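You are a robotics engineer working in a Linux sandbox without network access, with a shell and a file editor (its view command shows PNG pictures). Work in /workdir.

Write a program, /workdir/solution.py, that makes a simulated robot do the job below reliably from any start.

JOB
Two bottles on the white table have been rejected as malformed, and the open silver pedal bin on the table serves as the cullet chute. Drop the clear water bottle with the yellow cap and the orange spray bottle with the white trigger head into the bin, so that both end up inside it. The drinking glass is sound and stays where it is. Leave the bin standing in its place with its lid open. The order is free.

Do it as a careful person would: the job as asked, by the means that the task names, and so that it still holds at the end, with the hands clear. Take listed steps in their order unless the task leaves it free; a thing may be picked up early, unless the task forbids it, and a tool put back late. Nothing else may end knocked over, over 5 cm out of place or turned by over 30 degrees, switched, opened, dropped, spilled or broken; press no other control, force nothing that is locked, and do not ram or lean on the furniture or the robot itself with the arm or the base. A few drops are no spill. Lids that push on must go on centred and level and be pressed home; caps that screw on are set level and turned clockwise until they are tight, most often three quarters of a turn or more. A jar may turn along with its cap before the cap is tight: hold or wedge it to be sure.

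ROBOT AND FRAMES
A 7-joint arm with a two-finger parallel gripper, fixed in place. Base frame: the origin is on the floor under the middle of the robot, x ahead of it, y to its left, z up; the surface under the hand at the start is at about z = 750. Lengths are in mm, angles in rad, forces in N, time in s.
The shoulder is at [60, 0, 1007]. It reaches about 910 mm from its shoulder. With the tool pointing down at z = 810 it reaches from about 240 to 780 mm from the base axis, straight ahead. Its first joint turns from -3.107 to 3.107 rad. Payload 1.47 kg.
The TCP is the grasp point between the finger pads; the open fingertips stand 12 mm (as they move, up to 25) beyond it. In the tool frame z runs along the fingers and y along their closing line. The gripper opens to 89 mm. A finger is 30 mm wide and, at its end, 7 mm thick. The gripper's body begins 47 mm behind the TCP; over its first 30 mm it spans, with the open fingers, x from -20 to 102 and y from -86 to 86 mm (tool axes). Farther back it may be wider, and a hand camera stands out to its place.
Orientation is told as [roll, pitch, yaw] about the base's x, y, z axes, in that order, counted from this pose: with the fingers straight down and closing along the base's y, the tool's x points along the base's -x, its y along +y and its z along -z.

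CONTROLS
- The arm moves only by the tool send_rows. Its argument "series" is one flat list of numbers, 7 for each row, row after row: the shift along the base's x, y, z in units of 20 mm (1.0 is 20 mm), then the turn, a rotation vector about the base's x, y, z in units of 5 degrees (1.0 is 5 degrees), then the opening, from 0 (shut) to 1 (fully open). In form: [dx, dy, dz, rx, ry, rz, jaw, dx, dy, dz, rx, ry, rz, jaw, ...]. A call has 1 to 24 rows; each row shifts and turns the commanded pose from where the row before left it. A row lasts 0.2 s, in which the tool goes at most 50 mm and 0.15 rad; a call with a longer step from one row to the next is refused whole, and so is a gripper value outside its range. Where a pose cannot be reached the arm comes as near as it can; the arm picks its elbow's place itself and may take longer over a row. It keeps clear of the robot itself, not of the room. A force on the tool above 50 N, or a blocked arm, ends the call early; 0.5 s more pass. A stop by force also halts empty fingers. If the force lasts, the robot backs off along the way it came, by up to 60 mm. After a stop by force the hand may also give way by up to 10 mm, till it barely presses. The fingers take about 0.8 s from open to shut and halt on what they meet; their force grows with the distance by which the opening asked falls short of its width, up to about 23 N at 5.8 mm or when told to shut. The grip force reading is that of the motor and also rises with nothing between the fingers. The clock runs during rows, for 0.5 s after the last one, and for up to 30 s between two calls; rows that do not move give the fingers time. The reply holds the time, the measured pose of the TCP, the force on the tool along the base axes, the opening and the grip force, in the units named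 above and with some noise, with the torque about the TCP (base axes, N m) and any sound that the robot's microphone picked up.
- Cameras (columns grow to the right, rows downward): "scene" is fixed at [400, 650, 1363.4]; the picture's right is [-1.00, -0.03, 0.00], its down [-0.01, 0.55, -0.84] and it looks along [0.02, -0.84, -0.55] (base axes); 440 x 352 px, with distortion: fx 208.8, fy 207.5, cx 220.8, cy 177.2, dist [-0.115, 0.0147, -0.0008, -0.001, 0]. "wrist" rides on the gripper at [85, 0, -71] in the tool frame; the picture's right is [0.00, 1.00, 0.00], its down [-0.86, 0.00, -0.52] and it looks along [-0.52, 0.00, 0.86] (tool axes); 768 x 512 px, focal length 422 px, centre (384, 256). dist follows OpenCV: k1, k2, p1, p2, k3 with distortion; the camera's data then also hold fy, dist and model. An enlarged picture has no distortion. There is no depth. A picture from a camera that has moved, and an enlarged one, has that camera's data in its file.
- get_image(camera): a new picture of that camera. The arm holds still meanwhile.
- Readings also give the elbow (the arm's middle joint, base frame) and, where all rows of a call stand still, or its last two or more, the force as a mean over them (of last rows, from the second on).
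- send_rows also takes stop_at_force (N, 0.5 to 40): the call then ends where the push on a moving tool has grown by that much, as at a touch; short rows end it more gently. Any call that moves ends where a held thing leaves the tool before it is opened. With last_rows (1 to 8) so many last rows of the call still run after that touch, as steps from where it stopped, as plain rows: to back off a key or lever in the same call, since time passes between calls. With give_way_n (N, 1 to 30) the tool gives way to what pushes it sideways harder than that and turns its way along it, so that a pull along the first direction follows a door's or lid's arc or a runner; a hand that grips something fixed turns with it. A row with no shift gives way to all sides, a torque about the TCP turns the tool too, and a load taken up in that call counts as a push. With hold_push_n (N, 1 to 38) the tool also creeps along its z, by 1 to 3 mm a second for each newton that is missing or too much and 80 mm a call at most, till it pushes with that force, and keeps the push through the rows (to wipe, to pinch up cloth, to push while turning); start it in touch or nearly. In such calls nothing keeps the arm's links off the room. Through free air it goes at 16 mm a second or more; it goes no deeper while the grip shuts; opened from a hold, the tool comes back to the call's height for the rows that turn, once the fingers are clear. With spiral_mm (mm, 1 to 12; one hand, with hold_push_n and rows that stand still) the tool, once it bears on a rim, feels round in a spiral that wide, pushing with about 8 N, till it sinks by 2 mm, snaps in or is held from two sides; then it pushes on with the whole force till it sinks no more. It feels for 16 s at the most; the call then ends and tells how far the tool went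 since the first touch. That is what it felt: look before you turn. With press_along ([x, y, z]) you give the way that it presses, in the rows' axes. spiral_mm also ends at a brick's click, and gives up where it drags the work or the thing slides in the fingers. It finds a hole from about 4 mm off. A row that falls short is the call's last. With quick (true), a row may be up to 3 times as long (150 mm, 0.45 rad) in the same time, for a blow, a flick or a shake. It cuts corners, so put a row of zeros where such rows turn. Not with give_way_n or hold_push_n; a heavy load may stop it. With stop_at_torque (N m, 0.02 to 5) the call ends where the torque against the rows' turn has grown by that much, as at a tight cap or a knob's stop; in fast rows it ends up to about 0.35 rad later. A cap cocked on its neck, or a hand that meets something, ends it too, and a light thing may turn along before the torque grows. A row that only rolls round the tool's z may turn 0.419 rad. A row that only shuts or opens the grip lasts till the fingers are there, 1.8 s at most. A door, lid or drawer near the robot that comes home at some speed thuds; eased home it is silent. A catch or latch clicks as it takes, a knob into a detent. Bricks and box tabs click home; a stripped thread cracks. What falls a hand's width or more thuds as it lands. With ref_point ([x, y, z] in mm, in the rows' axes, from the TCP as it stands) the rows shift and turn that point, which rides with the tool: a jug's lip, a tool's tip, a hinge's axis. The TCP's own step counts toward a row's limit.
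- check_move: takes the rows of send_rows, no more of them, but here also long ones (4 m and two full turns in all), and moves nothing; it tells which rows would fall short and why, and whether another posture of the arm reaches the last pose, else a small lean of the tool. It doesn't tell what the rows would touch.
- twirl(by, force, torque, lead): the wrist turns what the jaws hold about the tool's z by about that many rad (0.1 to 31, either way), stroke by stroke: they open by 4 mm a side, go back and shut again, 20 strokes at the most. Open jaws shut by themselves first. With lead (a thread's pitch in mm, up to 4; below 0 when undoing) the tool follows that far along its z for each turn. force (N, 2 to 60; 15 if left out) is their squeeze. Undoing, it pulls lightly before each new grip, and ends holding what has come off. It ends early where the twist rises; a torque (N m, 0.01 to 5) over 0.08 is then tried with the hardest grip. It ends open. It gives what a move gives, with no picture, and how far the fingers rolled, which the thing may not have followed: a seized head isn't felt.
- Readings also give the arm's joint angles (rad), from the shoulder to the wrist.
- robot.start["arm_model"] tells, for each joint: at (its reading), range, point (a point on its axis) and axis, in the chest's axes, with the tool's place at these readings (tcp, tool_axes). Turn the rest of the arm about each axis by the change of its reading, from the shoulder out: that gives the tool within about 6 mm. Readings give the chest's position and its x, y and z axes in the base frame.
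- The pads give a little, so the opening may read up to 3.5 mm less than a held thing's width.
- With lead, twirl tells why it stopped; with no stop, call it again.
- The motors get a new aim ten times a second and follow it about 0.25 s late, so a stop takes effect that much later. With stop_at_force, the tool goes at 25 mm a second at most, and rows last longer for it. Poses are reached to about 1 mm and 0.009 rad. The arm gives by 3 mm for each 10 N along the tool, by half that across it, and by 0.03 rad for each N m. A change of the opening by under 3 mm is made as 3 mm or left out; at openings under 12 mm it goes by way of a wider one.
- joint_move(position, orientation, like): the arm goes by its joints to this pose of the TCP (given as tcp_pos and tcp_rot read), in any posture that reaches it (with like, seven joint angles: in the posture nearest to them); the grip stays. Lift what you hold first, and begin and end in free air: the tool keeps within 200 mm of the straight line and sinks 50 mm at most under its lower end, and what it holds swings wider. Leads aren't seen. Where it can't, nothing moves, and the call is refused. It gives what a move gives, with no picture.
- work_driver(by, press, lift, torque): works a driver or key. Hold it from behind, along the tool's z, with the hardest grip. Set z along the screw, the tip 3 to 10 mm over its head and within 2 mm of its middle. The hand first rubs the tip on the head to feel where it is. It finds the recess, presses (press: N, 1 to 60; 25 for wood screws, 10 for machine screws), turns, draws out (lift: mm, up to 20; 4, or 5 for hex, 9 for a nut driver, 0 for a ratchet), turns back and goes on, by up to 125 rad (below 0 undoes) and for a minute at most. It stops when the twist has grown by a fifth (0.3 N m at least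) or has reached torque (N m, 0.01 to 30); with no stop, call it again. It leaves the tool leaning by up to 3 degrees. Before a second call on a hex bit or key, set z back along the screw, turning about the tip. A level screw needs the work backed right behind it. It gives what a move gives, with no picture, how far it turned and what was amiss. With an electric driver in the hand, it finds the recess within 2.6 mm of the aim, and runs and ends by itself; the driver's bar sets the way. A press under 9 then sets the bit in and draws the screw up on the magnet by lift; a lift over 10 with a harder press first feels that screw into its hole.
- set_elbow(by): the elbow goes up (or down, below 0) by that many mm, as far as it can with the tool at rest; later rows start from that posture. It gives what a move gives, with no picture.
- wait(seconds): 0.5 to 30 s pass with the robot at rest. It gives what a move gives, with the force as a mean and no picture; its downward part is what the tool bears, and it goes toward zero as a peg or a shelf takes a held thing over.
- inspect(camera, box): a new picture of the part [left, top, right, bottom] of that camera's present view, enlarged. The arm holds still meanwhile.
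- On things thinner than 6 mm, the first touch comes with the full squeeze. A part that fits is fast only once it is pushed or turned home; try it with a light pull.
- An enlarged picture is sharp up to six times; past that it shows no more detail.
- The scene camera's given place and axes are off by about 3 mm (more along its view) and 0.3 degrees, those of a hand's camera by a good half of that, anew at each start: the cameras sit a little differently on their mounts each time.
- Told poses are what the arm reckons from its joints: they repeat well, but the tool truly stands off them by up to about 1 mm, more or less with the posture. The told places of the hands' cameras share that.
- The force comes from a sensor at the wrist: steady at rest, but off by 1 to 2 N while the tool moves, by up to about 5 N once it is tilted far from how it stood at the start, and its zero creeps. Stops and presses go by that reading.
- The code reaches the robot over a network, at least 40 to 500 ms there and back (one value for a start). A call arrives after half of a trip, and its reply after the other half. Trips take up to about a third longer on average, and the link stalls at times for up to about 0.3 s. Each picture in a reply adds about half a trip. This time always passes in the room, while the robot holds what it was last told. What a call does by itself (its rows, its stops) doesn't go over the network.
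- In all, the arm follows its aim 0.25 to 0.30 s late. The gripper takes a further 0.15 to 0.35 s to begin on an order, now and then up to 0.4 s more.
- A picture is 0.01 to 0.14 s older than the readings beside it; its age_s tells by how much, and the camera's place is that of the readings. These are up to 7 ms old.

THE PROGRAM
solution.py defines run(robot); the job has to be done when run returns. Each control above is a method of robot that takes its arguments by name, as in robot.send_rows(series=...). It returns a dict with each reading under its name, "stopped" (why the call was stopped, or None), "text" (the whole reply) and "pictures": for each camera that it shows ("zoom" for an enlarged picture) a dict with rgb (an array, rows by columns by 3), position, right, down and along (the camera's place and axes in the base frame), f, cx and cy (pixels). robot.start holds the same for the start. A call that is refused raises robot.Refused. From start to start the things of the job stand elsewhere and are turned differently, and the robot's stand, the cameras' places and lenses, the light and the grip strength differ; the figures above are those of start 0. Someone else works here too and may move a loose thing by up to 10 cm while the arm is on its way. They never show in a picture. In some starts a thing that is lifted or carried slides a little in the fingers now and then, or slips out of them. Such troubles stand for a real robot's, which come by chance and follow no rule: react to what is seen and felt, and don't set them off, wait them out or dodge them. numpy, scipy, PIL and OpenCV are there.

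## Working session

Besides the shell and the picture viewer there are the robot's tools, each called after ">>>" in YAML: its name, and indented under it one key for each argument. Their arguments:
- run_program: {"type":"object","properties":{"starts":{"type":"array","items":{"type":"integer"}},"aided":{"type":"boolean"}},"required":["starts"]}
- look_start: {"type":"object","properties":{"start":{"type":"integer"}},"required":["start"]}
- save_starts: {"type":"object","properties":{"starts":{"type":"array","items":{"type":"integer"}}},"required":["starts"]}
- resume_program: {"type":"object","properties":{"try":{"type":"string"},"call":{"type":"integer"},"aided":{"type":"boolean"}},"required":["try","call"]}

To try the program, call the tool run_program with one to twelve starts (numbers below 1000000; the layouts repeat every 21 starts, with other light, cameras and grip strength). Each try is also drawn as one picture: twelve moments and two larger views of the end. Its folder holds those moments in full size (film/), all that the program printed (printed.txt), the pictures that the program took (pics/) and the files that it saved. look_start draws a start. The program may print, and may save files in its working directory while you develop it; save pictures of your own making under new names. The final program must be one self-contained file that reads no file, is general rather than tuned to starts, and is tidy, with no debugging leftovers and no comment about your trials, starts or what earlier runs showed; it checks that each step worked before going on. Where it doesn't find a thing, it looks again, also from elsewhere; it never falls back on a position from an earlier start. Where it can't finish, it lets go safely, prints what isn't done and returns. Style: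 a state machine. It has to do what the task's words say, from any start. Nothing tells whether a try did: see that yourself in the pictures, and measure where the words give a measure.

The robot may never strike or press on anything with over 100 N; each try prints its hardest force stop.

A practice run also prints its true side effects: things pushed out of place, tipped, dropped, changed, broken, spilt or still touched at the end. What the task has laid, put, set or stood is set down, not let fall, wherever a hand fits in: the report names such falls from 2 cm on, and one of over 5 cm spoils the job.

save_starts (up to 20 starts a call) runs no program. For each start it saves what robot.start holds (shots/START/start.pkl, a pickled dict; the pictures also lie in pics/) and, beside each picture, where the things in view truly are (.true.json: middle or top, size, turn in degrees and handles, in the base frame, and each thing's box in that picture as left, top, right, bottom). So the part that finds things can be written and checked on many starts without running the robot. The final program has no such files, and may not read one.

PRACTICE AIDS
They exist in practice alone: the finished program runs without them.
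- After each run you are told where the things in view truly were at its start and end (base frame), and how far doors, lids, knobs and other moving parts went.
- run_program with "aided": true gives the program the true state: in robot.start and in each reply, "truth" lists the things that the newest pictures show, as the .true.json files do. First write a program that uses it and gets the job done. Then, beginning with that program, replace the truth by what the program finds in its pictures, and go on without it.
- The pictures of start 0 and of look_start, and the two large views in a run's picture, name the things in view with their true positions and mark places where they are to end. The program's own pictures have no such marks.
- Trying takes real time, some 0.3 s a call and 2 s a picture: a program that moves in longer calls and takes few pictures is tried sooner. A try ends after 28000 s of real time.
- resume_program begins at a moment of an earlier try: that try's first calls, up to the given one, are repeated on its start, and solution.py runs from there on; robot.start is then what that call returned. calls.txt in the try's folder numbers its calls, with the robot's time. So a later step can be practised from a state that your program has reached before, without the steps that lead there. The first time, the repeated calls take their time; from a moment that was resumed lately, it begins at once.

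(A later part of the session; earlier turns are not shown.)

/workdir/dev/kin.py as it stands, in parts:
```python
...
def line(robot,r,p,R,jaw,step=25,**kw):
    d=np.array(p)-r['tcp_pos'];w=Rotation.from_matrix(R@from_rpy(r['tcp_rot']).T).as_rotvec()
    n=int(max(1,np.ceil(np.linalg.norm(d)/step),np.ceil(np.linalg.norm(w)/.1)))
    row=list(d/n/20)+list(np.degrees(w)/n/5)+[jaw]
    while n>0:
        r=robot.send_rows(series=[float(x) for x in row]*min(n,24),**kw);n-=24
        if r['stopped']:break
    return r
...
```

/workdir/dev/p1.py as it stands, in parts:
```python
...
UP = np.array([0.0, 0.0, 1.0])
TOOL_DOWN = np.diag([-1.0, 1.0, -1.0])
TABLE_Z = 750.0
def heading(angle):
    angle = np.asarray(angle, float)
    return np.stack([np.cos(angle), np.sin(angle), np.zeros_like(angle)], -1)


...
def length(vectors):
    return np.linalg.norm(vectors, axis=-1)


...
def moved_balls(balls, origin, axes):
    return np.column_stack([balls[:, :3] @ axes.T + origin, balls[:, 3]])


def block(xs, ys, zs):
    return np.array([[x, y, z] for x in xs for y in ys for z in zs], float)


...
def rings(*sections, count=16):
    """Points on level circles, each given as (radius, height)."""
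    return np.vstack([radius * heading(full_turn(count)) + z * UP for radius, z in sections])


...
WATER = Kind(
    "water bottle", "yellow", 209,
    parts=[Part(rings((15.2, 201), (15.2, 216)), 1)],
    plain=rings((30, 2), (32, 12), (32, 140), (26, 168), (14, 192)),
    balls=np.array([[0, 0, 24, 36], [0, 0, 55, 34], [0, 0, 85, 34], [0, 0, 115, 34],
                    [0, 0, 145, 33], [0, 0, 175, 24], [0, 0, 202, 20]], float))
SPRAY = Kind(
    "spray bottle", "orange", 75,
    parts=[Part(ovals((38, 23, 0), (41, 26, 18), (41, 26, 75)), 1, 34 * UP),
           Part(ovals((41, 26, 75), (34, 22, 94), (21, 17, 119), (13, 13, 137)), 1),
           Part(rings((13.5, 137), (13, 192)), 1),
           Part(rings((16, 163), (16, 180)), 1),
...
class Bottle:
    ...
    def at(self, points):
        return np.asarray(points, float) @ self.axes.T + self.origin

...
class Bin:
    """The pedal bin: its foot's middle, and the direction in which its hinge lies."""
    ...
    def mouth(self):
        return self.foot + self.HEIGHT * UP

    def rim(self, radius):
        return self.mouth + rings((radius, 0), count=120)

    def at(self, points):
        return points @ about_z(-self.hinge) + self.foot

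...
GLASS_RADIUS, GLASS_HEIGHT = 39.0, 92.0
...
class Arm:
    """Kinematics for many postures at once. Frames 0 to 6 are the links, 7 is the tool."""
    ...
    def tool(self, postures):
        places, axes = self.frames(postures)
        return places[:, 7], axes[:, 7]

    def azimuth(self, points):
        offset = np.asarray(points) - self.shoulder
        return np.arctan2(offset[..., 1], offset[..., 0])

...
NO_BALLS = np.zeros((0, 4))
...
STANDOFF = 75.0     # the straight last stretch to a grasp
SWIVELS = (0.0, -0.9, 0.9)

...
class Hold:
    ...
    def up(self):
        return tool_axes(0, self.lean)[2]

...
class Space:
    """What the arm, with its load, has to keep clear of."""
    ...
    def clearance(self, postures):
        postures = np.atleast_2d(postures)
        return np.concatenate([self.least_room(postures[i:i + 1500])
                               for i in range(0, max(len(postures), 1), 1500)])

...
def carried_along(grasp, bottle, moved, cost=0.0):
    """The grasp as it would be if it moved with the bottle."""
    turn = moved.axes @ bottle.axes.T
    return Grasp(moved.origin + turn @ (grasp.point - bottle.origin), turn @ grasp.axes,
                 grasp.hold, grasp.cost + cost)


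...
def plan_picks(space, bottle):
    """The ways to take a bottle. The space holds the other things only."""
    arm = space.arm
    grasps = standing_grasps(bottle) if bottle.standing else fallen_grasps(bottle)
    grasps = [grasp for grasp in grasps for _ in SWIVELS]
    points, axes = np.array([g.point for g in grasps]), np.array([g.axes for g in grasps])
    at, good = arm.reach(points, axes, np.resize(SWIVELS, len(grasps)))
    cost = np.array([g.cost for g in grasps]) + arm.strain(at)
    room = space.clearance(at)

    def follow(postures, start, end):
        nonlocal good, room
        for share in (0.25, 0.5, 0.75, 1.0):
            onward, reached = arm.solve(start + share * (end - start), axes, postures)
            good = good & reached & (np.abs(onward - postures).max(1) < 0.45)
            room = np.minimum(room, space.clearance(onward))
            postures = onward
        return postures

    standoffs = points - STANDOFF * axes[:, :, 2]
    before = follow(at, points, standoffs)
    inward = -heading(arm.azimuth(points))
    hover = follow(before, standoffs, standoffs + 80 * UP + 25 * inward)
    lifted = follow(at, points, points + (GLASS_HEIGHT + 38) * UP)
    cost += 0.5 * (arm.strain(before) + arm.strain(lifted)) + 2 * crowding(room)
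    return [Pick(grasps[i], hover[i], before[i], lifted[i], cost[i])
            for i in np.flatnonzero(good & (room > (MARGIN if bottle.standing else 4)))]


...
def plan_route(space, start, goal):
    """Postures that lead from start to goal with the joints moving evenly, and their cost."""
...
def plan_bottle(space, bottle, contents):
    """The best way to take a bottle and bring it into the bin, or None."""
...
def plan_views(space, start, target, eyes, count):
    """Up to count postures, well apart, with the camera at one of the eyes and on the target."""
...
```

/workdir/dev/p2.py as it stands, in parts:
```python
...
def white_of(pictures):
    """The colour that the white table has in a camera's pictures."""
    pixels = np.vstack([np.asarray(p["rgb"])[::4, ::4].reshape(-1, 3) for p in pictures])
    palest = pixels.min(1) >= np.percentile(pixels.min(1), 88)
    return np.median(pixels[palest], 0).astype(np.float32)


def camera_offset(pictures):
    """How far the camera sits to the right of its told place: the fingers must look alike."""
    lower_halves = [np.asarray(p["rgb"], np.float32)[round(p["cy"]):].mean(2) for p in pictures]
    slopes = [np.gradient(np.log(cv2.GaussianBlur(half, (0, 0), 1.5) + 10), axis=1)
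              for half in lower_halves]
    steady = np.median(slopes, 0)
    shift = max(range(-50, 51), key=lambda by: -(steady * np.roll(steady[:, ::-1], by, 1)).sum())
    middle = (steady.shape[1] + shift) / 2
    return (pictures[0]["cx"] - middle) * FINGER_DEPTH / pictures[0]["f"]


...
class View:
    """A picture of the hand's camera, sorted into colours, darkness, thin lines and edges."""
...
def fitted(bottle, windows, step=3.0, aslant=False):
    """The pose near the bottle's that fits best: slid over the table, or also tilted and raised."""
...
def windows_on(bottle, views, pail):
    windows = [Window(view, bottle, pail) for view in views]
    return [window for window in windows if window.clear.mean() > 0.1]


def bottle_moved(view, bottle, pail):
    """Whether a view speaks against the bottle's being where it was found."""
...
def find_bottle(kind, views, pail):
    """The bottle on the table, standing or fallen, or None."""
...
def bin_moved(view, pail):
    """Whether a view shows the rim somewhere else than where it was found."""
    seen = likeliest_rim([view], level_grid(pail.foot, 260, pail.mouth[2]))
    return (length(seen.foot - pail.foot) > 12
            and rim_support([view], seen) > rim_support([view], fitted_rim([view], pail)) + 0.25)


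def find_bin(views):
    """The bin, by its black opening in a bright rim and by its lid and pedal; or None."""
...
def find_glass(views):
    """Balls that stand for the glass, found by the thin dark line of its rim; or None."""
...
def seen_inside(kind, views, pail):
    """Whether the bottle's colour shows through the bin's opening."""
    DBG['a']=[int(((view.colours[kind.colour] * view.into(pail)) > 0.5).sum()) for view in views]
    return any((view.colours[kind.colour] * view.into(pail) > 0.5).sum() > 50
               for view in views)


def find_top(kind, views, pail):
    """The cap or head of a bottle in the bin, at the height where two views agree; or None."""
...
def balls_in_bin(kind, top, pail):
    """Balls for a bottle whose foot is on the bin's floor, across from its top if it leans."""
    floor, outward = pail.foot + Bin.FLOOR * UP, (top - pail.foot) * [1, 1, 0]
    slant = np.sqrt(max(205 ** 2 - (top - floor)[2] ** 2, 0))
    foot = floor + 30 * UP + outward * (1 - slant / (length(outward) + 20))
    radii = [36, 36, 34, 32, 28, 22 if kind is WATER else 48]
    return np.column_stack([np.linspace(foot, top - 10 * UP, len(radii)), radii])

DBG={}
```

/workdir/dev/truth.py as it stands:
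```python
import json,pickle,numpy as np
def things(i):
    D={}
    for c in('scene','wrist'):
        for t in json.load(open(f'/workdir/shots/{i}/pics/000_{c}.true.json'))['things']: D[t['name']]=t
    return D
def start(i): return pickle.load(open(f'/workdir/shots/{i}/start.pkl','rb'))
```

```bash
cd /workdir/dev && python - <<'E'
s=open('p2.py').read()
s=s.replace('''"""How far the camera sits to the right of its told place: the fingers must look alike."""''','''"""How far the camera sits to the right of the fingers' middle, from their mirror line."""''')
s=s.replace("> 0.5).sum() > 50\n","> 0.5).sum() > least\n").replace('''    DBG['a']=[int''','''    least = 50 if kind is WATER else 400
    DBG['a']=[int''')
open('p2.py','w').write(s)
E
cat > p3.py <<'E'

# --------------------------------------------------------------------- robot

class Blocked(Exception):
    """A move was refused or stopped, or no way was found for it."""


class Slipped(Exception):
    """The held bottle has left the fingers."""


class Driver:
    """Moves the arm, watches the grip and takes the pictures."""
    JOINT_STEP = 0.6    # longer joint moves may end in another posture

    def __init__(self, robot):
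        self.robot, self.reading, self.arm = robot, robot.start, Arm(robot.start)
        self.hold = None
        self.trail = []
        self.white, self.offset = None, 0.0

    @property
    def posture(self):
        return np.array(self.reading["joint angles"])

    @property
    def point(self):
        return np.array(self.reading["tcp_pos"])

    @property
    def axes(self):
        return Rotation.from_euler("xyz", self.reading["tcp_rot"]).as_matrix() @ TOOL_DOWN

    @property
    def width(self):
        return self.reading["grip_width"]

    def call(self, control, **arguments):
        """Runs a control and tells whether it ran to its end."""
        try:
            self.reading = control(**arguments)
        except self.robot.Refused as refusal:
            raise Blocked(f"refused: {refusal}") from refusal
        if self.hold and self.width < 10:
            raise Slipped
        return not self.reading["stopped"]

    def follow(self, route):
        for start, end in zip(route, route[1:]):
            steps = int(np.ceil(np.abs(end - start).max() / self.JOINT_STEP))
            for posture in np.linspace(start, end, steps + 1)[1:]:
                self.trail.append(self.posture)
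                (point,), (axes,) = self.arm.tool(posture)
                angles = Rotation.from_matrix(axes @ TOOL_DOWN).as_euler("xyz")
                if not self.call(self.robot.joint_move, position=point.tolist(),
                                 orientation=angles.tolist(), like=posture.tolist()):
                    raise Blocked(self.reading["stopped"])

    def travel(self, space, goal):
        route, _ = plan_route(space, self.posture, goal)
        if route is None:
            raise Blocked("there is no free way")
        self.follow(route)

    def slide(self, point, opening, axes=None, touch=None):
        """Goes straight to a pose, or until a touch of that many N; tells whether it got there."""
        shift = point - self.point
        turn = np.zeros(3) if axes is None else Rotation.from_matrix(axes @ self.axes.T).as_rotvec()
        rows = min(int(max(length(shift) / 22, length(turn) / 0.1)) + 1, 24)
        row = np.r_[shift / 20 / rows, np.degrees(turn) / 5 / rows, opening / Arm.FULL_OPENING]
        guard = {"stop_at_force": touch} if touch else {}
        return self.call(self.robot.send_rows, series=row.tolist() * rows, **guard)

    def set_jaws(self, opening):
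        self.call(self.robot.send_rows, series=[0.0] * 6 + [opening / Arm.FULL_OPENING])

    def let_go(self, opening=Arm.FULL_OPENING):
        self.hold = None
        self.set_jaws(opening)

    def wait(self, seconds):
        self.call(self.robot.wait, seconds=seconds)

    def shoot(self):
        """A picture, with the fingers that hide a part of it."""
        finger = np.vstack([block((-17, 17), (-2, 9), (15 + 13 * bool(self.hold),)),
                            block((-17, 17), (-2, 22), (-35,))]) + [0, self.width / 2, 0]
        fingers = [finger * [1, side, 1] @ self.axes.T + self.point for side in (1, -1)]
        return self.robot.get_image(camera="wrist")["pictures"]["wrist"], fingers

    def look(self):
        picture, fingers = self.shoot()
        return View(picture, self.white, fingers, self.offset)

    def look_from(self, space, postures):
        """Views from these postures. The first few also calibrate the camera."""
        shots = []
        for posture in postures:
            self.travel(space, posture)
            shots.append(self.shoot())
        if self.white is None and shots:
            pictures = [picture for picture, _ in shots]
            self.white = white_of(pictures)
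            told = (pictures[-1]["position"] - self.point) @ self.axes[:, 1]
            self.offset = np.clip(camera_offset(pictures) - told, -5, 5)
        return [View(picture, self.white, fingers, self.offset) for picture, fingers in shots]


# ----------------------------------------------------------------------- job

class State(Enum):
    RISE = auto()
    SURVEY = auto()
    CHOOSE = auto()
    AIM = auto()
    GRIP = auto()
    CARRY = auto()
    LOWER = auto()
    SET_BACK = auto()
    WITHDRAW = auto()
    CHECK = auto()
    PARK = auto()
    END = auto()


class Job:
    """Each state is a method of the same name, which returns the next state."""
    # Sweeps over the table: the camera's radius and height over the shoulder, the radius
    # that it looks at, and the directions. The later ones are for when a thing is missing.
    SWEEPS = ((290, 580, 520, np.linspace(-0.95, 0.95, 5)),
              (440, 520, 680, np.linspace(-1.3, 1.3, 8)),
              (250, 540, 380, np.linspace(-1.7, 1.7, 8)))
    MOST_SETBACKS = 14

    def __init__(self, robot):
        self.driver = Driver(robot)
        self.arm = self.driver.arm
        self.undone = {WATER: "it was not found", SPRAY: "it was not found"}
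        self.bin, self.glass, self.bottles = None, NO_BALLS, {}
        self.contents = NO_BALLS
        self.plan = self.released = None
        self.setbacks = 0

    def run(self):
        state = State.RISE
        while state is not State.END:
            try:
                state = getattr(self, state.name.lower())()
            except Slipped:
                self.driver.hold = None
                state = self.setback("it slipped out of the fingers", State.WITHDRAW)
            except Blocked as reason:
                state = self.after_block(state, reason)
        for kind, reason in self.undone.items():
            print(f"Not done: the {kind.name} was not seen inside the bin; {reason}.")
        if not self.undone:
            print("Done: both bottles are in the bin.")

    def setback(self, reason, state):
        print(f"Setback with the {self.plan.bottle.kind.name}: {reason}.")
        self.undone[self.plan.bottle.kind] = reason
        self.setbacks += 1
        return state

    def after_block(self, state, reason):
        print(f"Blocked in {state.name}: {reason}")
        self.setbacks += 3
        if state is State.PARK or self.setbacks > 2 * self.MOST_SETBACKS:
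            return State.END
        if self.driver.hold:
            return State.SET_BACK
        return State.SURVEY

    def space(self, without=None):
        """The room for the arm. Only for a fallen bottle does it go lower than the glass's top."""
        things = [bottle.balls for kind, bottle in self.bottles.items() if kind is not without]
        low = not all(bottle.standing for bottle in self.bottles.values())
        return Space(self.arm, self.bin, np.vstack([self.glass if low else NO_BALLS, *things]),
                     floor=TABLE_Z + (0 if low else GLASS_HEIGHT))

    def look_at(self, target, eyes, count):
        space = self.space()
        return self.driver.look_from(
            space, plan_views(space, self.driver.posture, target, eyes, count))

    def lookouts(self, radius, height, reach, directions):
        postures, shoulder = [self.driver.posture], self.arm.shoulder
        for direction in directions:
            target = np.r_[shoulder[:2], TABLE_Z + 100] + reach * heading(direction)
            eyes = [shoulder + r * heading(direction) + z * UP
                    for r in (radius, radius + 40) for z in (height, height - 30)]
            postures += plan_views(self.space(), postures[-1], target, eyes, 1)
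        return postures[1:]

    def locate(self, kind, views):
        """Finds a bottle; a fallen one gets a closer look, as it may lie in any way."""
        bottle = find_bottle(kind, views, self.bin)
        if bottle and not bottle.standing:
            eyes = bottle.middle + rings((130, 380), (230, 400), (330, 380), count=10)
            views = views + self.look_at(bottle.middle, eyes, 3)
            bottle = find_bottle(kind, views, self.bin)
        glass = find_glass(views)
        self.glass = self.glass if glass is None else glass
        return bottle

    def rise(self):
        """Draws the hand in and up, above anything that stands on the table."""
        direction = np.clip(self.arm.azimuth(self.driver.point), -0.8, 0.8)
        self.driver.slide(self.arm.shoulder + 170 * heading(direction) + 372 * UP, Arm.FULL_OPENING)
        return State.SURVEY

    def survey(self):
        if not self.undone or self.setbacks > self.MOST_SETBACKS:
            return State.PARK
        earlier, found = [], {}
        for *sweep, directions in self.SWEEPS:
            order = -1 if self.arm.azimuth(self.driver.point) > 0 else 1
            latest = self.driver.look_from(self.space(), self.lookouts(*sweep, directions[::order]))
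            views, earlier = earlier + latest, latest
            self.bin = find_bin(views) or self.bin
            if self.bin:
                found = {kind: found.get(kind) or self.locate(kind, views) for kind in self.undone}
                if all(found.values()):
                    break
        self.bottles = {kind: bottle for kind, bottle in found.items() if bottle}
        if not self.bin:
            self.undone = dict.fromkeys(self.undone, "the bin was not found")
        return State.CHOOSE

    def choose(self):
        """The water bottle goes first where it can: if knocked, it would roll away."""
        for kind, bottle in self.bottles.items():
            self.plan = plan_bottle(self.space(without=kind), bottle, self.contents)
            if self.plan:
                return State.AIM
            self.undone[kind] = "the arm has no safe way to take it"
        return State.PARK

    def aim(self):
        """Comes up to the bottle, sees that it is still there, and corrects the grasp."""
        bottle, pick = self.plan.bottle, self.plan.pick
        views = []
        for posture in (pick.hover, pick.before):
            views += self.driver.look_from(self.space(), [posture])
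            if bottle_moved(views[-1], bottle, self.bin) or bin_moved(views[-1], self.bin):
                return self.setback("things were no longer where they had been seen", State.SURVEY)
        self.plan.bottle = fitted(bottle, windows_on(bottle, views, self.bin))
        pick.grasp = carried_along(pick.grasp, bottle, self.plan.bottle)
        return State.GRIP

    def back_off(self):
        grasp = self.plan.pick.grasp
        self.driver.let_go()
        self.driver.slide(self.driver.point - STANDOFF * grasp.axes[:, 2], Arm.FULL_OPENING)

    def grip(self):
        driver, grasp = self.driver, self.plan.pick.grasp
        driver.slide(grasp.point - (STANDOFF - 10) * grasp.axes[:, 2], Arm.FULL_OPENING, grasp.axes)
        if not driver.slide(grasp.point, Arm.FULL_OPENING, grasp.axes, touch=7):
            trouble = "the fingers met something on their way"
        elif bottle_moved(driver.look(), self.plan.bottle, self.bin):
            trouble = "it was not between the fingers"
        else:
            driver.set_jaws(0)
            if abs(driver.width - grasp.hold.width) < 7:
                driver.hold, driver.trail = grasp.hold, []
                return State.CARRY
            trouble = "the fingers did not close on it as they should"
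        self.back_off()
        return self.setback(trouble, State.SURVEY)

    def carry(self):
        driver = self.driver
        if not driver.slide(self.plan.pick.grasp.point + LIFT * UP, 0):
            raise Blocked(driver.reading["stopped"])
        for leg in zip(self.plan.route, self.plan.route[1:]):
            if abs(driver.width - driver.hold.width) > 12:
                return self.setback("it slid too far in the fingers", State.SET_BACK)
            driver.follow(leg)
        if bin_moved(driver.look(), self.bin):
            return self.setback("the bin was no longer where it had been seen", State.SET_BACK)
        return State.LOWER

    def lower(self):
        """Lowers the bottle until it touches down or the hand can go no deeper, and lets go."""
        driver, hold = self.driver, self.driver.hold
        (point,), (axes,) = self.arm.tool(self.plan.drop.way[-1])
        arrived = driver.slide(point, 0, axes, touch=4)
        balls = moved_balls(hold.balls, driver.point, axes)
        if not arrived and (balls[:, 2] - balls[:, 3]).min() > self.bin.mouth[2] - 25:
            driver.trail.append(self.plan.drop.way[0])
            return self.setback("it met something at the bin's rim", State.SET_BACK)
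        driver.let_go(hold.release_opening)
        self.undone[self.plan.bottle.kind] = "it was let go in the bin"
        return State.WITHDRAW

    def set_back(self):
        """Takes the bottle back the way it came and sets it down."""
        driver, grasp = self.driver, self.plan.pick.grasp
        way_back, driver.trail = [driver.posture, *driver.trail[::-1]], []
        driver.follow(way_back)
        driver.slide(grasp.point - 2 * UP, 0, grasp.axes, touch=4)
        self.back_off()
        return State.SURVEY

    def withdraw(self):
        """Lets the bottle come to rest, and draws the empty hand out of the bin if it is in it."""
        driver = self.driver
        driver.wait(1.5)
        offset = driver.point - self.bin.mouth
        if length(offset[:2]) < Bin.OUTER and offset[2] < 75:
            driver.slide(driver.point + (75 - offset[2]) * UP, driver.width)
        driver.let_go()
        return State.CHECK

    def check(self):
        """Looks into the bin for the bottle, and notes the room that it takes up."""
        kind = self.plan.bottle.kind
        eyes = self.bin.mouth + rings((45, 200), (45, 260), (60, 340), count=8)
        views = self.look_at(self.bin.foot + 120 * UP, eyes, 2)
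        if not seen_inside(kind, views, self.bin):
            return State.SURVEY
        top = find_top(kind, views, self.bin)
        if top is not None:
            self.contents = balls_in_bin(kind, top, self.bin)
            if top[2] > self.bin.mouth[2]:
                print(f"The {kind.name} is in the bin, but its top stands above the rim.")
        del self.undone[kind], self.bottles[kind]
        return State.CHOOSE if len(self.bottles) == len(self.undone) else State.SURVEY

    def park(self):
        direction = np.clip(self.arm.azimuth(self.driver.point), -0.5, 0.9)
        for posture in self.lookouts(*self.SWEEPS[0][:3], [direction]):
            self.driver.travel(self.space(), posture)
        return State.END


def run(robot):
    Job(robot).run()
E
python - <<'E'
s=open('p1.py').read()
s=s.replace("SWIVELS = (0.0","LIFT = 130.0        # the straight first stretch with a bottle, to above the glass\nSWIVELS = (0.0").replace("(GLASS_HEIGHT + 38) * UP","LIFT * UP")
open('p1.py','w').write(s)
E
cat > trace.py <<'E'

# ---- development tracing
import pickle,time
np.set_printoptions(precision=1,suppress=True,linewidth=200)
class Spy:
    def __init__(s,robot): s.r=robot;s.log=[('start',{k:v for k,v in robot.start.items() if k!='pictures'})];s.start=robot.start;s.Refused=robot.Refused;s.phase=''
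    def __getattr__(s,n):
        def f(**kw):
            r=getattr(s.r,n)(**kw);s.log.append((kw['camera']+':'+s.phase if n=='get_image' else n+'@'+s.phase,{k:v for k,v in r.items() if k!='pictures'}));return r
        return f
def run(robot):
    spy=Spy(robot);job=Job(spy);notes=open('notes.txt','w')
    def wrap(name):
        f=getattr(job,name)
        def g():
            spy.phase=name;t=time.process_time();DBG.clear()
            try: return f()
            finally:
                d=job.driver;x=''
                if name=='survey' and job.bin: x=(job.bin.foot,round(np.degrees(job.bin.hinge)-90),[(k.name,b.at([8.3*(k is SPRAY),0,112 if k is SPRAY else 106]),np.degrees(np.arccos(np.clip(b.axes[2],-1,1)))) for k,b in job.bottles.items()],job.glass[:,:2].mean(0) if len(job.glass) else None)
                if name=='choose' and job.plan: g_=job.plan.pick.grasp;x=(job.plan.bottle.kind.name,g_.point,np.degrees(np.arccos(-g_.axes[2,2])).round(),g_.hold.width,round(job.plan.pick.cost,1),len(job.plan.route),len(job.plan.drop.way))
                print(name,len(spy.log)-1,d.reading['clock'],'cpu',round(time.process_time()-t,1),d.point,d.width,x,DBG,file=notes,flush=True)
        setattr(job,name,g)
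    for st in State:
        if st is not State.END: wrap(st.name.lower())
    HOOK(job)
    try: job.run()
    finally: pickle.dump(spy.log,open('log.pkl','wb'))
def HOOK(job): pass
E
cat p1.py p2.py p3.py trace.py > ../solution.py
cat > t2.py <<'E'
import sys;sys.path.insert(0,'/workdir')
from solution import *
from truth import start
class R: start=start(0)
j=Job(R)
for *sw,d in j.SWEEPS:
    t=time.time();L=j.lookouts(*sw,d);print(len(d),len(L),time.time()-t)
    for q in L: print(np.round(q,2).tolist(),j.arm.tool(q)[0][0],j.space().clearance(q))
    print([ (len(w) if w is not None else None,round(c,1)) for w,c in (plan_route(j.space(),a,b) for a,b in zip(L,L[1:]))])
E
mv trace.py tr.py; python t2.py
```

```text
5 5 0.07619500160217285
[-0.14, -0.54, -0.24, 1.26, -0.48, 1.75, 0.31] [ 240.9 -253.  1447.8] [48.2]
[0.22, -0.53, -0.15, 1.14, -0.44, 1.82, 0.27] [ 304.9 -125.9 1477.1] [49.1]
[0.7, -0.53, -0.15, 1.14, -0.44, 1.82, 0.27] [ 335.4    0.  1477.1] [64.4]
[1.17, -0.53, -0.15, 1.14, -0.44, 1.82, 0.27] [ 304.9  125.9 1477.1] [64.1]
[1.65, -0.53, -0.15, 1.14, -0.44, 1.82, 0.27] [ 220.2  224.  1477.1] [60.1]
[(2, np.float64(0.5)), (2, np.float64(0.6)), (2, np.float64(0.6)), (2, np.float64(0.6))]
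8 8 0.16359257698059082
[-0.27, -0.3, -0.68, 1.2, -0.39, 1.45, 0.2] [ 184.  -446.8 1417.4] [28.5]
[0.11, -0.3, -0.68, 1.2, -0.39, 1.45, 0.2] [ 337.8 -371.3 1417.4] [28.5]
[0.48, -0.3, -0.68, 1.2, -0.39, 1.45, 0.2] [ 453.6 -245.2 1417.4] [28.5]
[0.85, -0.3, -0.68, 1.2, -0.39, 1.45, 0.2] [ 515.7  -85.6 1417.4] [28.5]
[1.22, -0.3, -0.68, 1.2, -0.39, 1.45, 0.2] [ 515.7   85.6 1417.4] [28.5]
[1.59, -0.3, -0.68, 1.2, -0.39, 1.45, 0.2] [ 453.6  245.2 1417.4] [28.5]
[1.96, -0.3, -0.68, 1.2, -0.39, 1.45, 0.2] [ 337.8  371.3 1417.4] [28.5]
[2.33, -0.3, -0.68, 1.2, -0.39, 1.45, 0.2] [ 184.   446.8 1417.4] [28.5]
[(3, np.float64(0.9)), (3, np.float64(0.9)), (3, np.float64(0.9)), (3, np.float64(0.9)), (3, np.float64(0.9)), (3, np.float64(0.9)), (3, np.float64(0.9))]
8 8 0.11401057243347168
[-2.49, -0.52, 0.19, 1.12, 0.45, 2.0, -0.31] [  26.9 -254.4 1441.3] [50.7]
[-2.01, -0.52, 0.19, 1.12, 0.45, 2.0, -0.31] [ 149.6 -240.5 1441.3] [53.5]
[-1.52, -0.52, 0.19, 1.12, 0.45, 2.0, -0.31] [ 251.4 -170.8 1441.3] [33.1]
[-0.45, -0.35, -0.17, 0.99, 0.41, 2.08, -0.6] [ 307.6  -78.7 1441.8] [48.6]
[0.24, -0.48, 0.0, 1.15, -0.0, 1.91, -0.0] [ 309.1   61.7 1441.3] [42.2]
[0.73, -0.48, 0.0, 1.15, -0.0, 1.91, -0.0] [ 251.4  170.8 1441.3] [52.9]
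[1.01, -0.35, -0.17, 0.99, 0.41, 2.08, -0.6] [ 166.2  237.1 1441.8] [53.6]
[1.13, -0.14, -0.12, 0.86, 0.72, 2.35, -1.15] [  58.1  270.8 1413.3] [25.3]
[(2, np.float64(0.6)), (2, np.float64(0.8)), (3, np.float64(2.3)), (2, np.float64(1.2)), (2, np.float64(0.6)), (2, np.float64(1.0)), (2, np.float64(1.6))]
```

>>> run_program:
  starts: [0,17,19,29]

```text
start 0: the program ran to its end; ended at 118 s after 68 calls; force stops 0; side effects: none; picture: runs/010_start0/film.png
truly, at the start (base frame, mm): water bottle middle [336.0, 370.0, 856.0], turned -82.0 degrees; pedal bin middle [457.0, -173.0, 922.0], turned -176.0 degrees; small spray bottle middle [469.0, 371.0, 862.0], turned 149.0 degrees; lid middle [336.0, 370.0, 960.0], turned -82.0 degrees
truly, at the end (base frame, mm): water bottle middle [474.0, -173.0, 806.0], turned 176.0 degrees; pedal bin middle [457.0, -173.0, 922.0], turned -176.0 degrees; small spray bottle middle [390.0, -197.0, 886.0], turned 136.0 degrees; pedal bin lid middle [467.0, -321.0, 1224.0], turned to 94.0 degrees (shut 0.0, open 94.0)
truly, parts that move: pedal bin lid turns from 0 (shut) to 94 (open) degrees: 94 at the start, 94 to 94 on the way, 94 at the end; small spray bottle trigger turns from 0 (shut) to 20 (open) degrees: -0 at the start, -0 to -0 on the way, -0 at the end; pedal turns from 0 (shut) to 6 (open) degrees: -0 at the start, -0 to -0 on the way, -0 at the end
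Done: both bottles are in the bin.

start 17: the program ran to its end; ended at 153 s after 96 calls; force stops 0; side effects: none; picture: runs/010_start17/film.png
truly, at the start (base frame, mm): water bottle middle [500.0, 184.0, 856.0], turned 84.0 degrees; pedal bin middle [524.0, -31.0, 922.0], turned 169.0 degrees; small spray bottle middle [671.0, 421.0, 862.0], turned -170.0 degrees; pedal bin lid middle [496.0, -176.0, 1224.0], turned to 94.0 degrees (shut 0.0, open 94.0); lid middle [500.0, 184.0, 960.0], turned 84.0 degrees
truly, at the end (base frame, mm): water bottle middle [469.0, 6.0, 880.0], turned 86.0 degrees; pedal bin middle [524.0, -31.0, 922.0], turned 169.0 degrees; small spray bottle middle [588.0, -51.0, 886.0], turned 111.0 degrees; pedal bin lid middle [496.0, -176.0, 1224.0], turned to 94.0 degrees (shut 0.0, open 94.0)
truly, parts that move: pedal bin lid turns from 0 (shut) to 94 (open) degrees: 94 at the start, 94 to 94 on the way, 94 at the end; pedal turns from 0 (shut) to 6 (open) degrees: -0 at the start, -0 to -0 on the way, -0 at the end; left notepad cover turns from 0 (shut) to 182 (open) degrees: -0 at the start, -0 to -0 on the way, -0 at the end
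Setback with the spray bottle: it slipped out of the fingers.
Done: both bottles are in the bin.

start 19: the program ran to its end; ended at 237 s after 147 calls; force stops 0; side effects: none; picture: runs/010_start19/film.png
truly, at the start (base frame, mm): water bottle middle [548.0, -409.0, 856.0], turned -102.0 degrees; pedal bin middle [323.0, -600.0, 922.0], turned -17.0 degrees; small spray bottle middle [663.0, -190.0, 862.0], turned 2.0 degrees; pedal bin lid middle [367.0, -458.0, 1224.0], turned to 94.0 degrees (shut 0.0, open 94.0)
truly, at the end (base frame, mm): pedal bin middle [323.0, -600.0, 922.0], turned -17.0 degrees; pedal bin lid middle [367.0, -458.0, 1224.0], turned to 94.0 degrees (shut 0.0, open 94.0)
truly, parts that move: pedal bin lid turns from 0 (shut) to 94 (open) degrees: 94 at the start, 94 to 94 on the way, 94 at the end; small spray bottle trigger turns from 0 (shut) to 20 (open) degrees: -0 at the start, -0 to -0 on the way, -0 at the end; pedal turns from 0 (shut) to 6 (open) degrees: -0 at the start, -0 to -0 on the way, -0 at the end
Setback with the spray bottle: it slipped out of the fingers.
Done: both bottles are in the bin.

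start 29: the program ran to its end; ended at 601 s after 311 calls; force stops 0; side effects: none; picture: runs/010_start29/film.png
truly, at the start (base frame, mm): water bottle middle [469.0, 324.0, 856.0], turned 41.0 degrees; pedal bin middle [476.0, -152.0, 922.0], turned -89.0 degrees; small spray bottle middle [536.0, 609.0, 862.0], turned 130.0 degrees; lid middle [469.0, 324.0, 960.0], turned 41.0 degrees
truly, at the end (base frame, mm): water bottle middle [412.0, -151.0, 880.0], turned -4.0 degrees; pedal bin middle [476.0, -152.0, 922.0], turned -89.0 degrees; small spray bottle middle [597.0, 467.0, 772.0], turned -150.0 degrees; pedal bin lid middle [624.0, -149.0, 1224.0], turned to 94.0 degrees (shut 0.0, open 94.0)
truly, parts that move: pedal bin lid turns from 0 (shut) to 94 (open) degrees: 94 at the start, 94 to 94 on the way, 94 at the end; pedal turns from 0 (shut) to 6 (open) degrees: -0 at the start, -0 to -0 on the way, -0 at the end; small spray bottle trigger turns from 0 (shut) to 20 (open) degrees: -0 at the start, -0 to -0 on the way, -0 at the end; left notepad cover turns from 0 (shut) to 182 (open) degrees: -0 at the start, -0 to -0 on the way, -0 at the end
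Setback with the spray bottle: it slipped out of the fingers.
Setback with the spray bottle: it slipped out of the fingers.
Setback with the spray bottle: it slipped out of the fingers.
Setback with the spray bottle: it slipped out of the fingers.
Setback with the spray bottle: the fingers met something on their way.
Blocked in CARRY: stopped in row 6: the held thing left the tool; the commanded pose is now the measured one
Setback with the spray bottle: it slipped out of the fingers.
Blocked in CARRY: the held thing left the tool; the commanded pose is now the measured one
Setback with the spray bottle: it slipped out of the fingers.
Blocked in CARRY: stopped in row 6: the held thing left the tool; the commanded pose is now the measured one
Setback with the spray bottle: it slipped out of the fingers.
Not done: the spray bottle was not seen inside the bin; it slipped out of the fingers.
```

```bash
cd /workdir && cut -c1-260 runs/010_start29/notes.txt | sed 's/array//g;s/np.float..//g' | grep -v '^withdraw\|^check' ; echo; sed 's/array//g;s/np.float..//g' runs/010_start19/notes.txt | tail -16
```

```text
rise 1 1.9 cpu 0.0 [ 193.3  105.7 1379.2] 88.8  {}
survey 15 17.4 cpu 4.3 [ 240.7 -254.1 1447.9] 88.8 (([ 473.4, -150.3,  750. ]), -88, [('water bottle', ([467.1, 324.2, 856. ]), ([90., 90.,  0.])), ('spray bottle', ([533.6, 611.4, 862. ]), ([90., 90.,  0.]))], ([697.5, 550. ])) {
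choose 15 17.4 cpu 5.3 [ 240.7 -254.1 1447.9] 88.8 ('water bottle', ([467.1, 324.2, 957. ]), (30.0), 31, (1.9), 4, 8) {}
aim 20 32.0 cpu 0.3 [ 440.8  297.6 1021.5] 88.8  {}
grip 24 39.3 cpu 0.1 [466.8 324.3 957.1] 30.8  {}
carry 29 47.2 cpu 0.1 [ 411.9 -147.9 1345.6] 30.8  {}
lower 31 59.2 cpu 0.0 [ 410.9 -152.1 1136.2] 66.8  {}
choose 39 69.2 cpu 2.2 [ 468.2  -90.1 1336.9] 88.8 ('spray bottle', ([531. , 602.5, 962. ]), (60.0), 24, (6.3), 6, 7) {}
aim 46 81.3 cpu 0.4 [543.1 538.3 998.8] 88.8  {}
grip 50 89.3 cpu 0.1 [529.4 601.9 961.8] 24.0  {}
carry 51 91.0 cpu 0.0 [ 529.7  602.7 1056.5] 0.0  {}
survey 69 114.4 cpu 3.6 [ 219.8  223.4 1477.5] 88.8 (([ 473.8, -150.1,  750. ]), -88, [('spray bottle', ([531.1, 611.5, 862. ]), ([90., 90.,  0.]))], ([697.5, 550. ])) {'b': ([0.91], 2.93), 'g': (2.3506544)}
choose 69 114.4 cpu 2.3 [ 219.8  223.4 1477.5] 88.8 ('spray bottle', ([531.5, 609.4, 962. ]), (45.0), 24, (3.7), 5, 7) {}
aim 75 129.1 cpu 1.0 [ 540.   557.1 1014.6] 88.8  {}
grip 79 137.4 cpu 0.1 [531.3 607.9 961.6] 24.0  {}
carry 80 138.9 cpu 0.0 [ 530.6  608.1 1050.9] 0.0  {}
survey 98 163.8 cpu 3.9 [ 219.6  223.4 1476.6] 88.8 (([ 474.6, -150.7,  750. ]), -88, [('spray bottle', ([527.6, 612.4, 862. ]), ([90., 90.,  0.]))], ([697.5, 550. ])) {'b': ([0.91], 2.92), 'g': (2.2950373)}
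choose 98 163.8 cpu 3.3 [ 219.6  223.4 1476.6] 88.8 ('spray bottle', ([527.9, 610.3, 962. ]), (45.0), 24, (3.3), 5, 7) {}
aim 104 180.5 cpu 1.2 [ 533.8  558.8 1017.8] 88.8  {}
grip 108 189.0 cpu 0.1 [527.1 608.6 962. ] 24.0  {}
carry 109 190.4 cpu 0.0 [ 527.1  608.4 1051.7] 0.0  {}
survey 127 214.9 cpu 3.6 [ 219.7  224.3 1477.2] 88.8 (([ 474.4, -150.7,  750. ]), -88, [('spray bottle', ([523.8, 611.8, 862. ]), ([90., 90.,  0.]))], ([697.5, 550. ])) {'b': ([0.91], 2.92), 'g': (2.3432899)}
choose 127 214.9 cpu 2.7 [ 219.7  224.3 1477.2] 88.8 ('spray bottle', ([524.1, 609.7, 962. ]), (45.0), 24, (3.2), 5, 7) {}
aim 133 229.0 cpu 1.0 [ 530.3  557.5 1017.6] 88.8  {}
grip 137 237.2 cpu 0.1 [524.4 608.  961.8] 24.0  {}
carry 140 242.4 cpu 0.0 [ 441.6  447.7 1343.8] 0.0  {}
survey 166 287.6 cpu 22.9 [ 135.7  580.9 1067.9] 88.8 (([ 476.8, -151.4,  750. ]), -88, [('spray bottle', ([468. , 626.6, 798.4]), ([ 2.1, 87.9, 90. ]))], ([697.5, 550. ])) {'b': ([0.48, 0.89], 5.19), 'g': (2.6460865)}
choose 166 287.6 cpu 7.8 [ 135.7  580.9 1067.9] 88.8 ('spray bottle', ([456.9, 579.9, 802.1]), (30.0), 52, (9.7), 4, 5) {}
aim 174 318.5 cpu 0.3 [445.5 544.1 867.1] 88.8  {}
grip 178 326.7 cpu 0.0 [447.7 541.9 869.2] 88.8  {}
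survey 201 362.5 cpu 21.6 [ 541.6  290.3 1063.9] 88.8 (([ 475.2, -150.2,  750. ]), -88, [('spray bottle', ([468.2, 627.2, 799.4]), ([ 1.9, 88.1, 89.7]))], ([697.5, 550. ])) {'b': ([0.49, 0.88], 5.16), 'g': (3.5027237)}
choose 201 362.5 cpu 7.5 [ 541.6  290.3 1063.9] 88.8 ('spray bottle', ([457.3, 580.5, 802.8]), (30.0), 52, (9.9), 4, 5) {}
aim 209 393.1 cpu 0.4 [446.8 544.4 867.5] 88.8  {}
grip 213 400.9 cpu 0.1 [459.9 581.3 805.6] 50.4  {}
carry 214 402.9 cpu 0.0 [458.4 579.3 927.6] 10.0  {}
set_back 215 406.8 cpu 0.0 [458.8 579.6 858.3] 0.0  {}
survey 244 456.0 cpu 20.7 [ 139.9  577.8 1070.1] 88.8 (([ 474.7, -150.1,  750. ]), -88, [('spray bottle', ([474.8, 624.9, 799.5]), ([ 2.2, 87.9, 90.6]))], ([697.5, 550. ])) {'b': ([0.49, 0.88], 5.34), 'g': (2.6909294)}
choose 244 456.0 cpu 6.2 [ 139.9  577.8 1070.1] 88.8 ('spray bottle', ([464.7, 578. , 803.7]), (15.0), 52, (9.8), 4, 5) {}
aim 252 482.4 cpu 0.3 [457.8 560.2 876.8] 88.8  {}
grip 256 490.3 cpu 0.1 [466.4 578.3 804.2] 50.4  {}
carry 258 493.9 cpu 0.0 [ 459.7  449.2 1126.7] 19.6  {}
set_back 259 495.5 cpu 0.0 [465.2 577.2 933. ] 0.0  {}
survey 288 541.4 cpu 21.2 [ 267.7  631.9 1046.2] 88.4 (([ 474.2, -150.2,  750. ]), -88, [('spray bottle', ([563.8, 465.1, 772.5]), ([ 90.3, 173.4,  96.6]))], ([697.5, 550. ])) {'b': ([0.36, 0.88], 5.98), 'g': (2.6738813)}
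choose 288 541.4 cpu 6.0 [ 267.7  631.9 1046.2] 88.4 ('spray bottle', ([556.1, 417.6, 780.1]), (8.0), 82, (10.0), 4, 5) {}
aim 294 567.6 cpu 0.4 [556.7 407.2 854.3] 88.4  {}
grip 298 575.0 cpu 0.1 [557.6 416.9 778.3] 80.0  {}
carry 299 577.4 cpu 0.0 [557.8 419.1 910. ] 29.2  {}
set_back 300 582.1 cpu 0.0 [558.1 418.9 823.4] 0.0  {}
survey 310 597.9 cpu 0.0 [ 426.  -192.3 1336.7] 88.8 (([ 474.2, -150.2,  750. ]), -88, [('spray bottle', ([563.8, 465.1, 772.5]), ([ 90.3, 173.4,  96.6]))], ([697.5, 550. ])) {}
park 311 600.5 cpu 0.0 [ 335.8 -145.4 1477.1] 88.8  {}

choose 71 108.1 cpu 5.3 [ 260.  -557.  1252.4] 88.9 ('spray bottle', ([ 653.4, -186.5,  962. ]), (60.0), 24, (7.8), 9, 5) {}
aim 82 128.6 cpu 1.2 [ 588.5 -188.6  999.7] 88.9  {}
grip 86 135.3 cpu 0.1 [ 655.1 -188.7  962.3] 24.1  {}
carry 87 136.8 cpu 0.0 [ 654.6 -187.1 1056.8] 0.0  {}
withdraw 89 140.9 cpu 0.0 [ 654.9 -187.4 1057.2] 88.9  {}
check 98 152.7 cpu 1.1 [ 262.  -555.4 1255.4] 88.9  {'a': [20, 0]}
survey 111 168.4 cpu 5.1 [ 240.6  253.3 1447.7] 88.9 (([ 321.6, -595.8,  750. ]), -16, [('spray bottle', ([ 661. , -180.3,  862. ]), ([90., 90.,  0.]))], ([ 807.5, -317.5])) {'b': ([0.83], 4.61), 'g': (2.625003)}
choose 111 168.4 cpu 5.0 [ 240.6  253.3 1447.7] 88.9 ('spray bottle', ([ 653.8, -180.4,  962. ]), (60.0), 24, (7.8), 8, 5) {}
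aim 120 189.4 cpu 0.3 [ 589.3 -180.7  999.4] 88.9  {}
grip 124 196.2 cpu 0.1 [ 655.1 -181.5  962.6] 24.1  {}
carry 134 211.9 cpu 0.1 [ 359.2 -588.6 1348. ] 24.1  {}
lower 136 220.8 cpu 0.0 [ 362.2 -589.4 1225. ] 59.5  {}
withdraw 138 224.4 cpu 0.0 [ 361.9 -589.4 1225.8] 88.9  {}
check 144 231.9 cpu 1.0 [ 259.5 -557.  1251.2] 88.9  {'a': [1832, 1557]}
choose 144 231.9 cpu 0.0 [ 259.5 -557.  1251.2] 88.9 ('spray bottle', ([ 654.8, -181.5,  962. ]), (60.0), 24, (7.8), 8, 5) {}
park 147 236.8 cpu 0.4 [ 331.9 -147.9 1477.9] 88.9  {}
```

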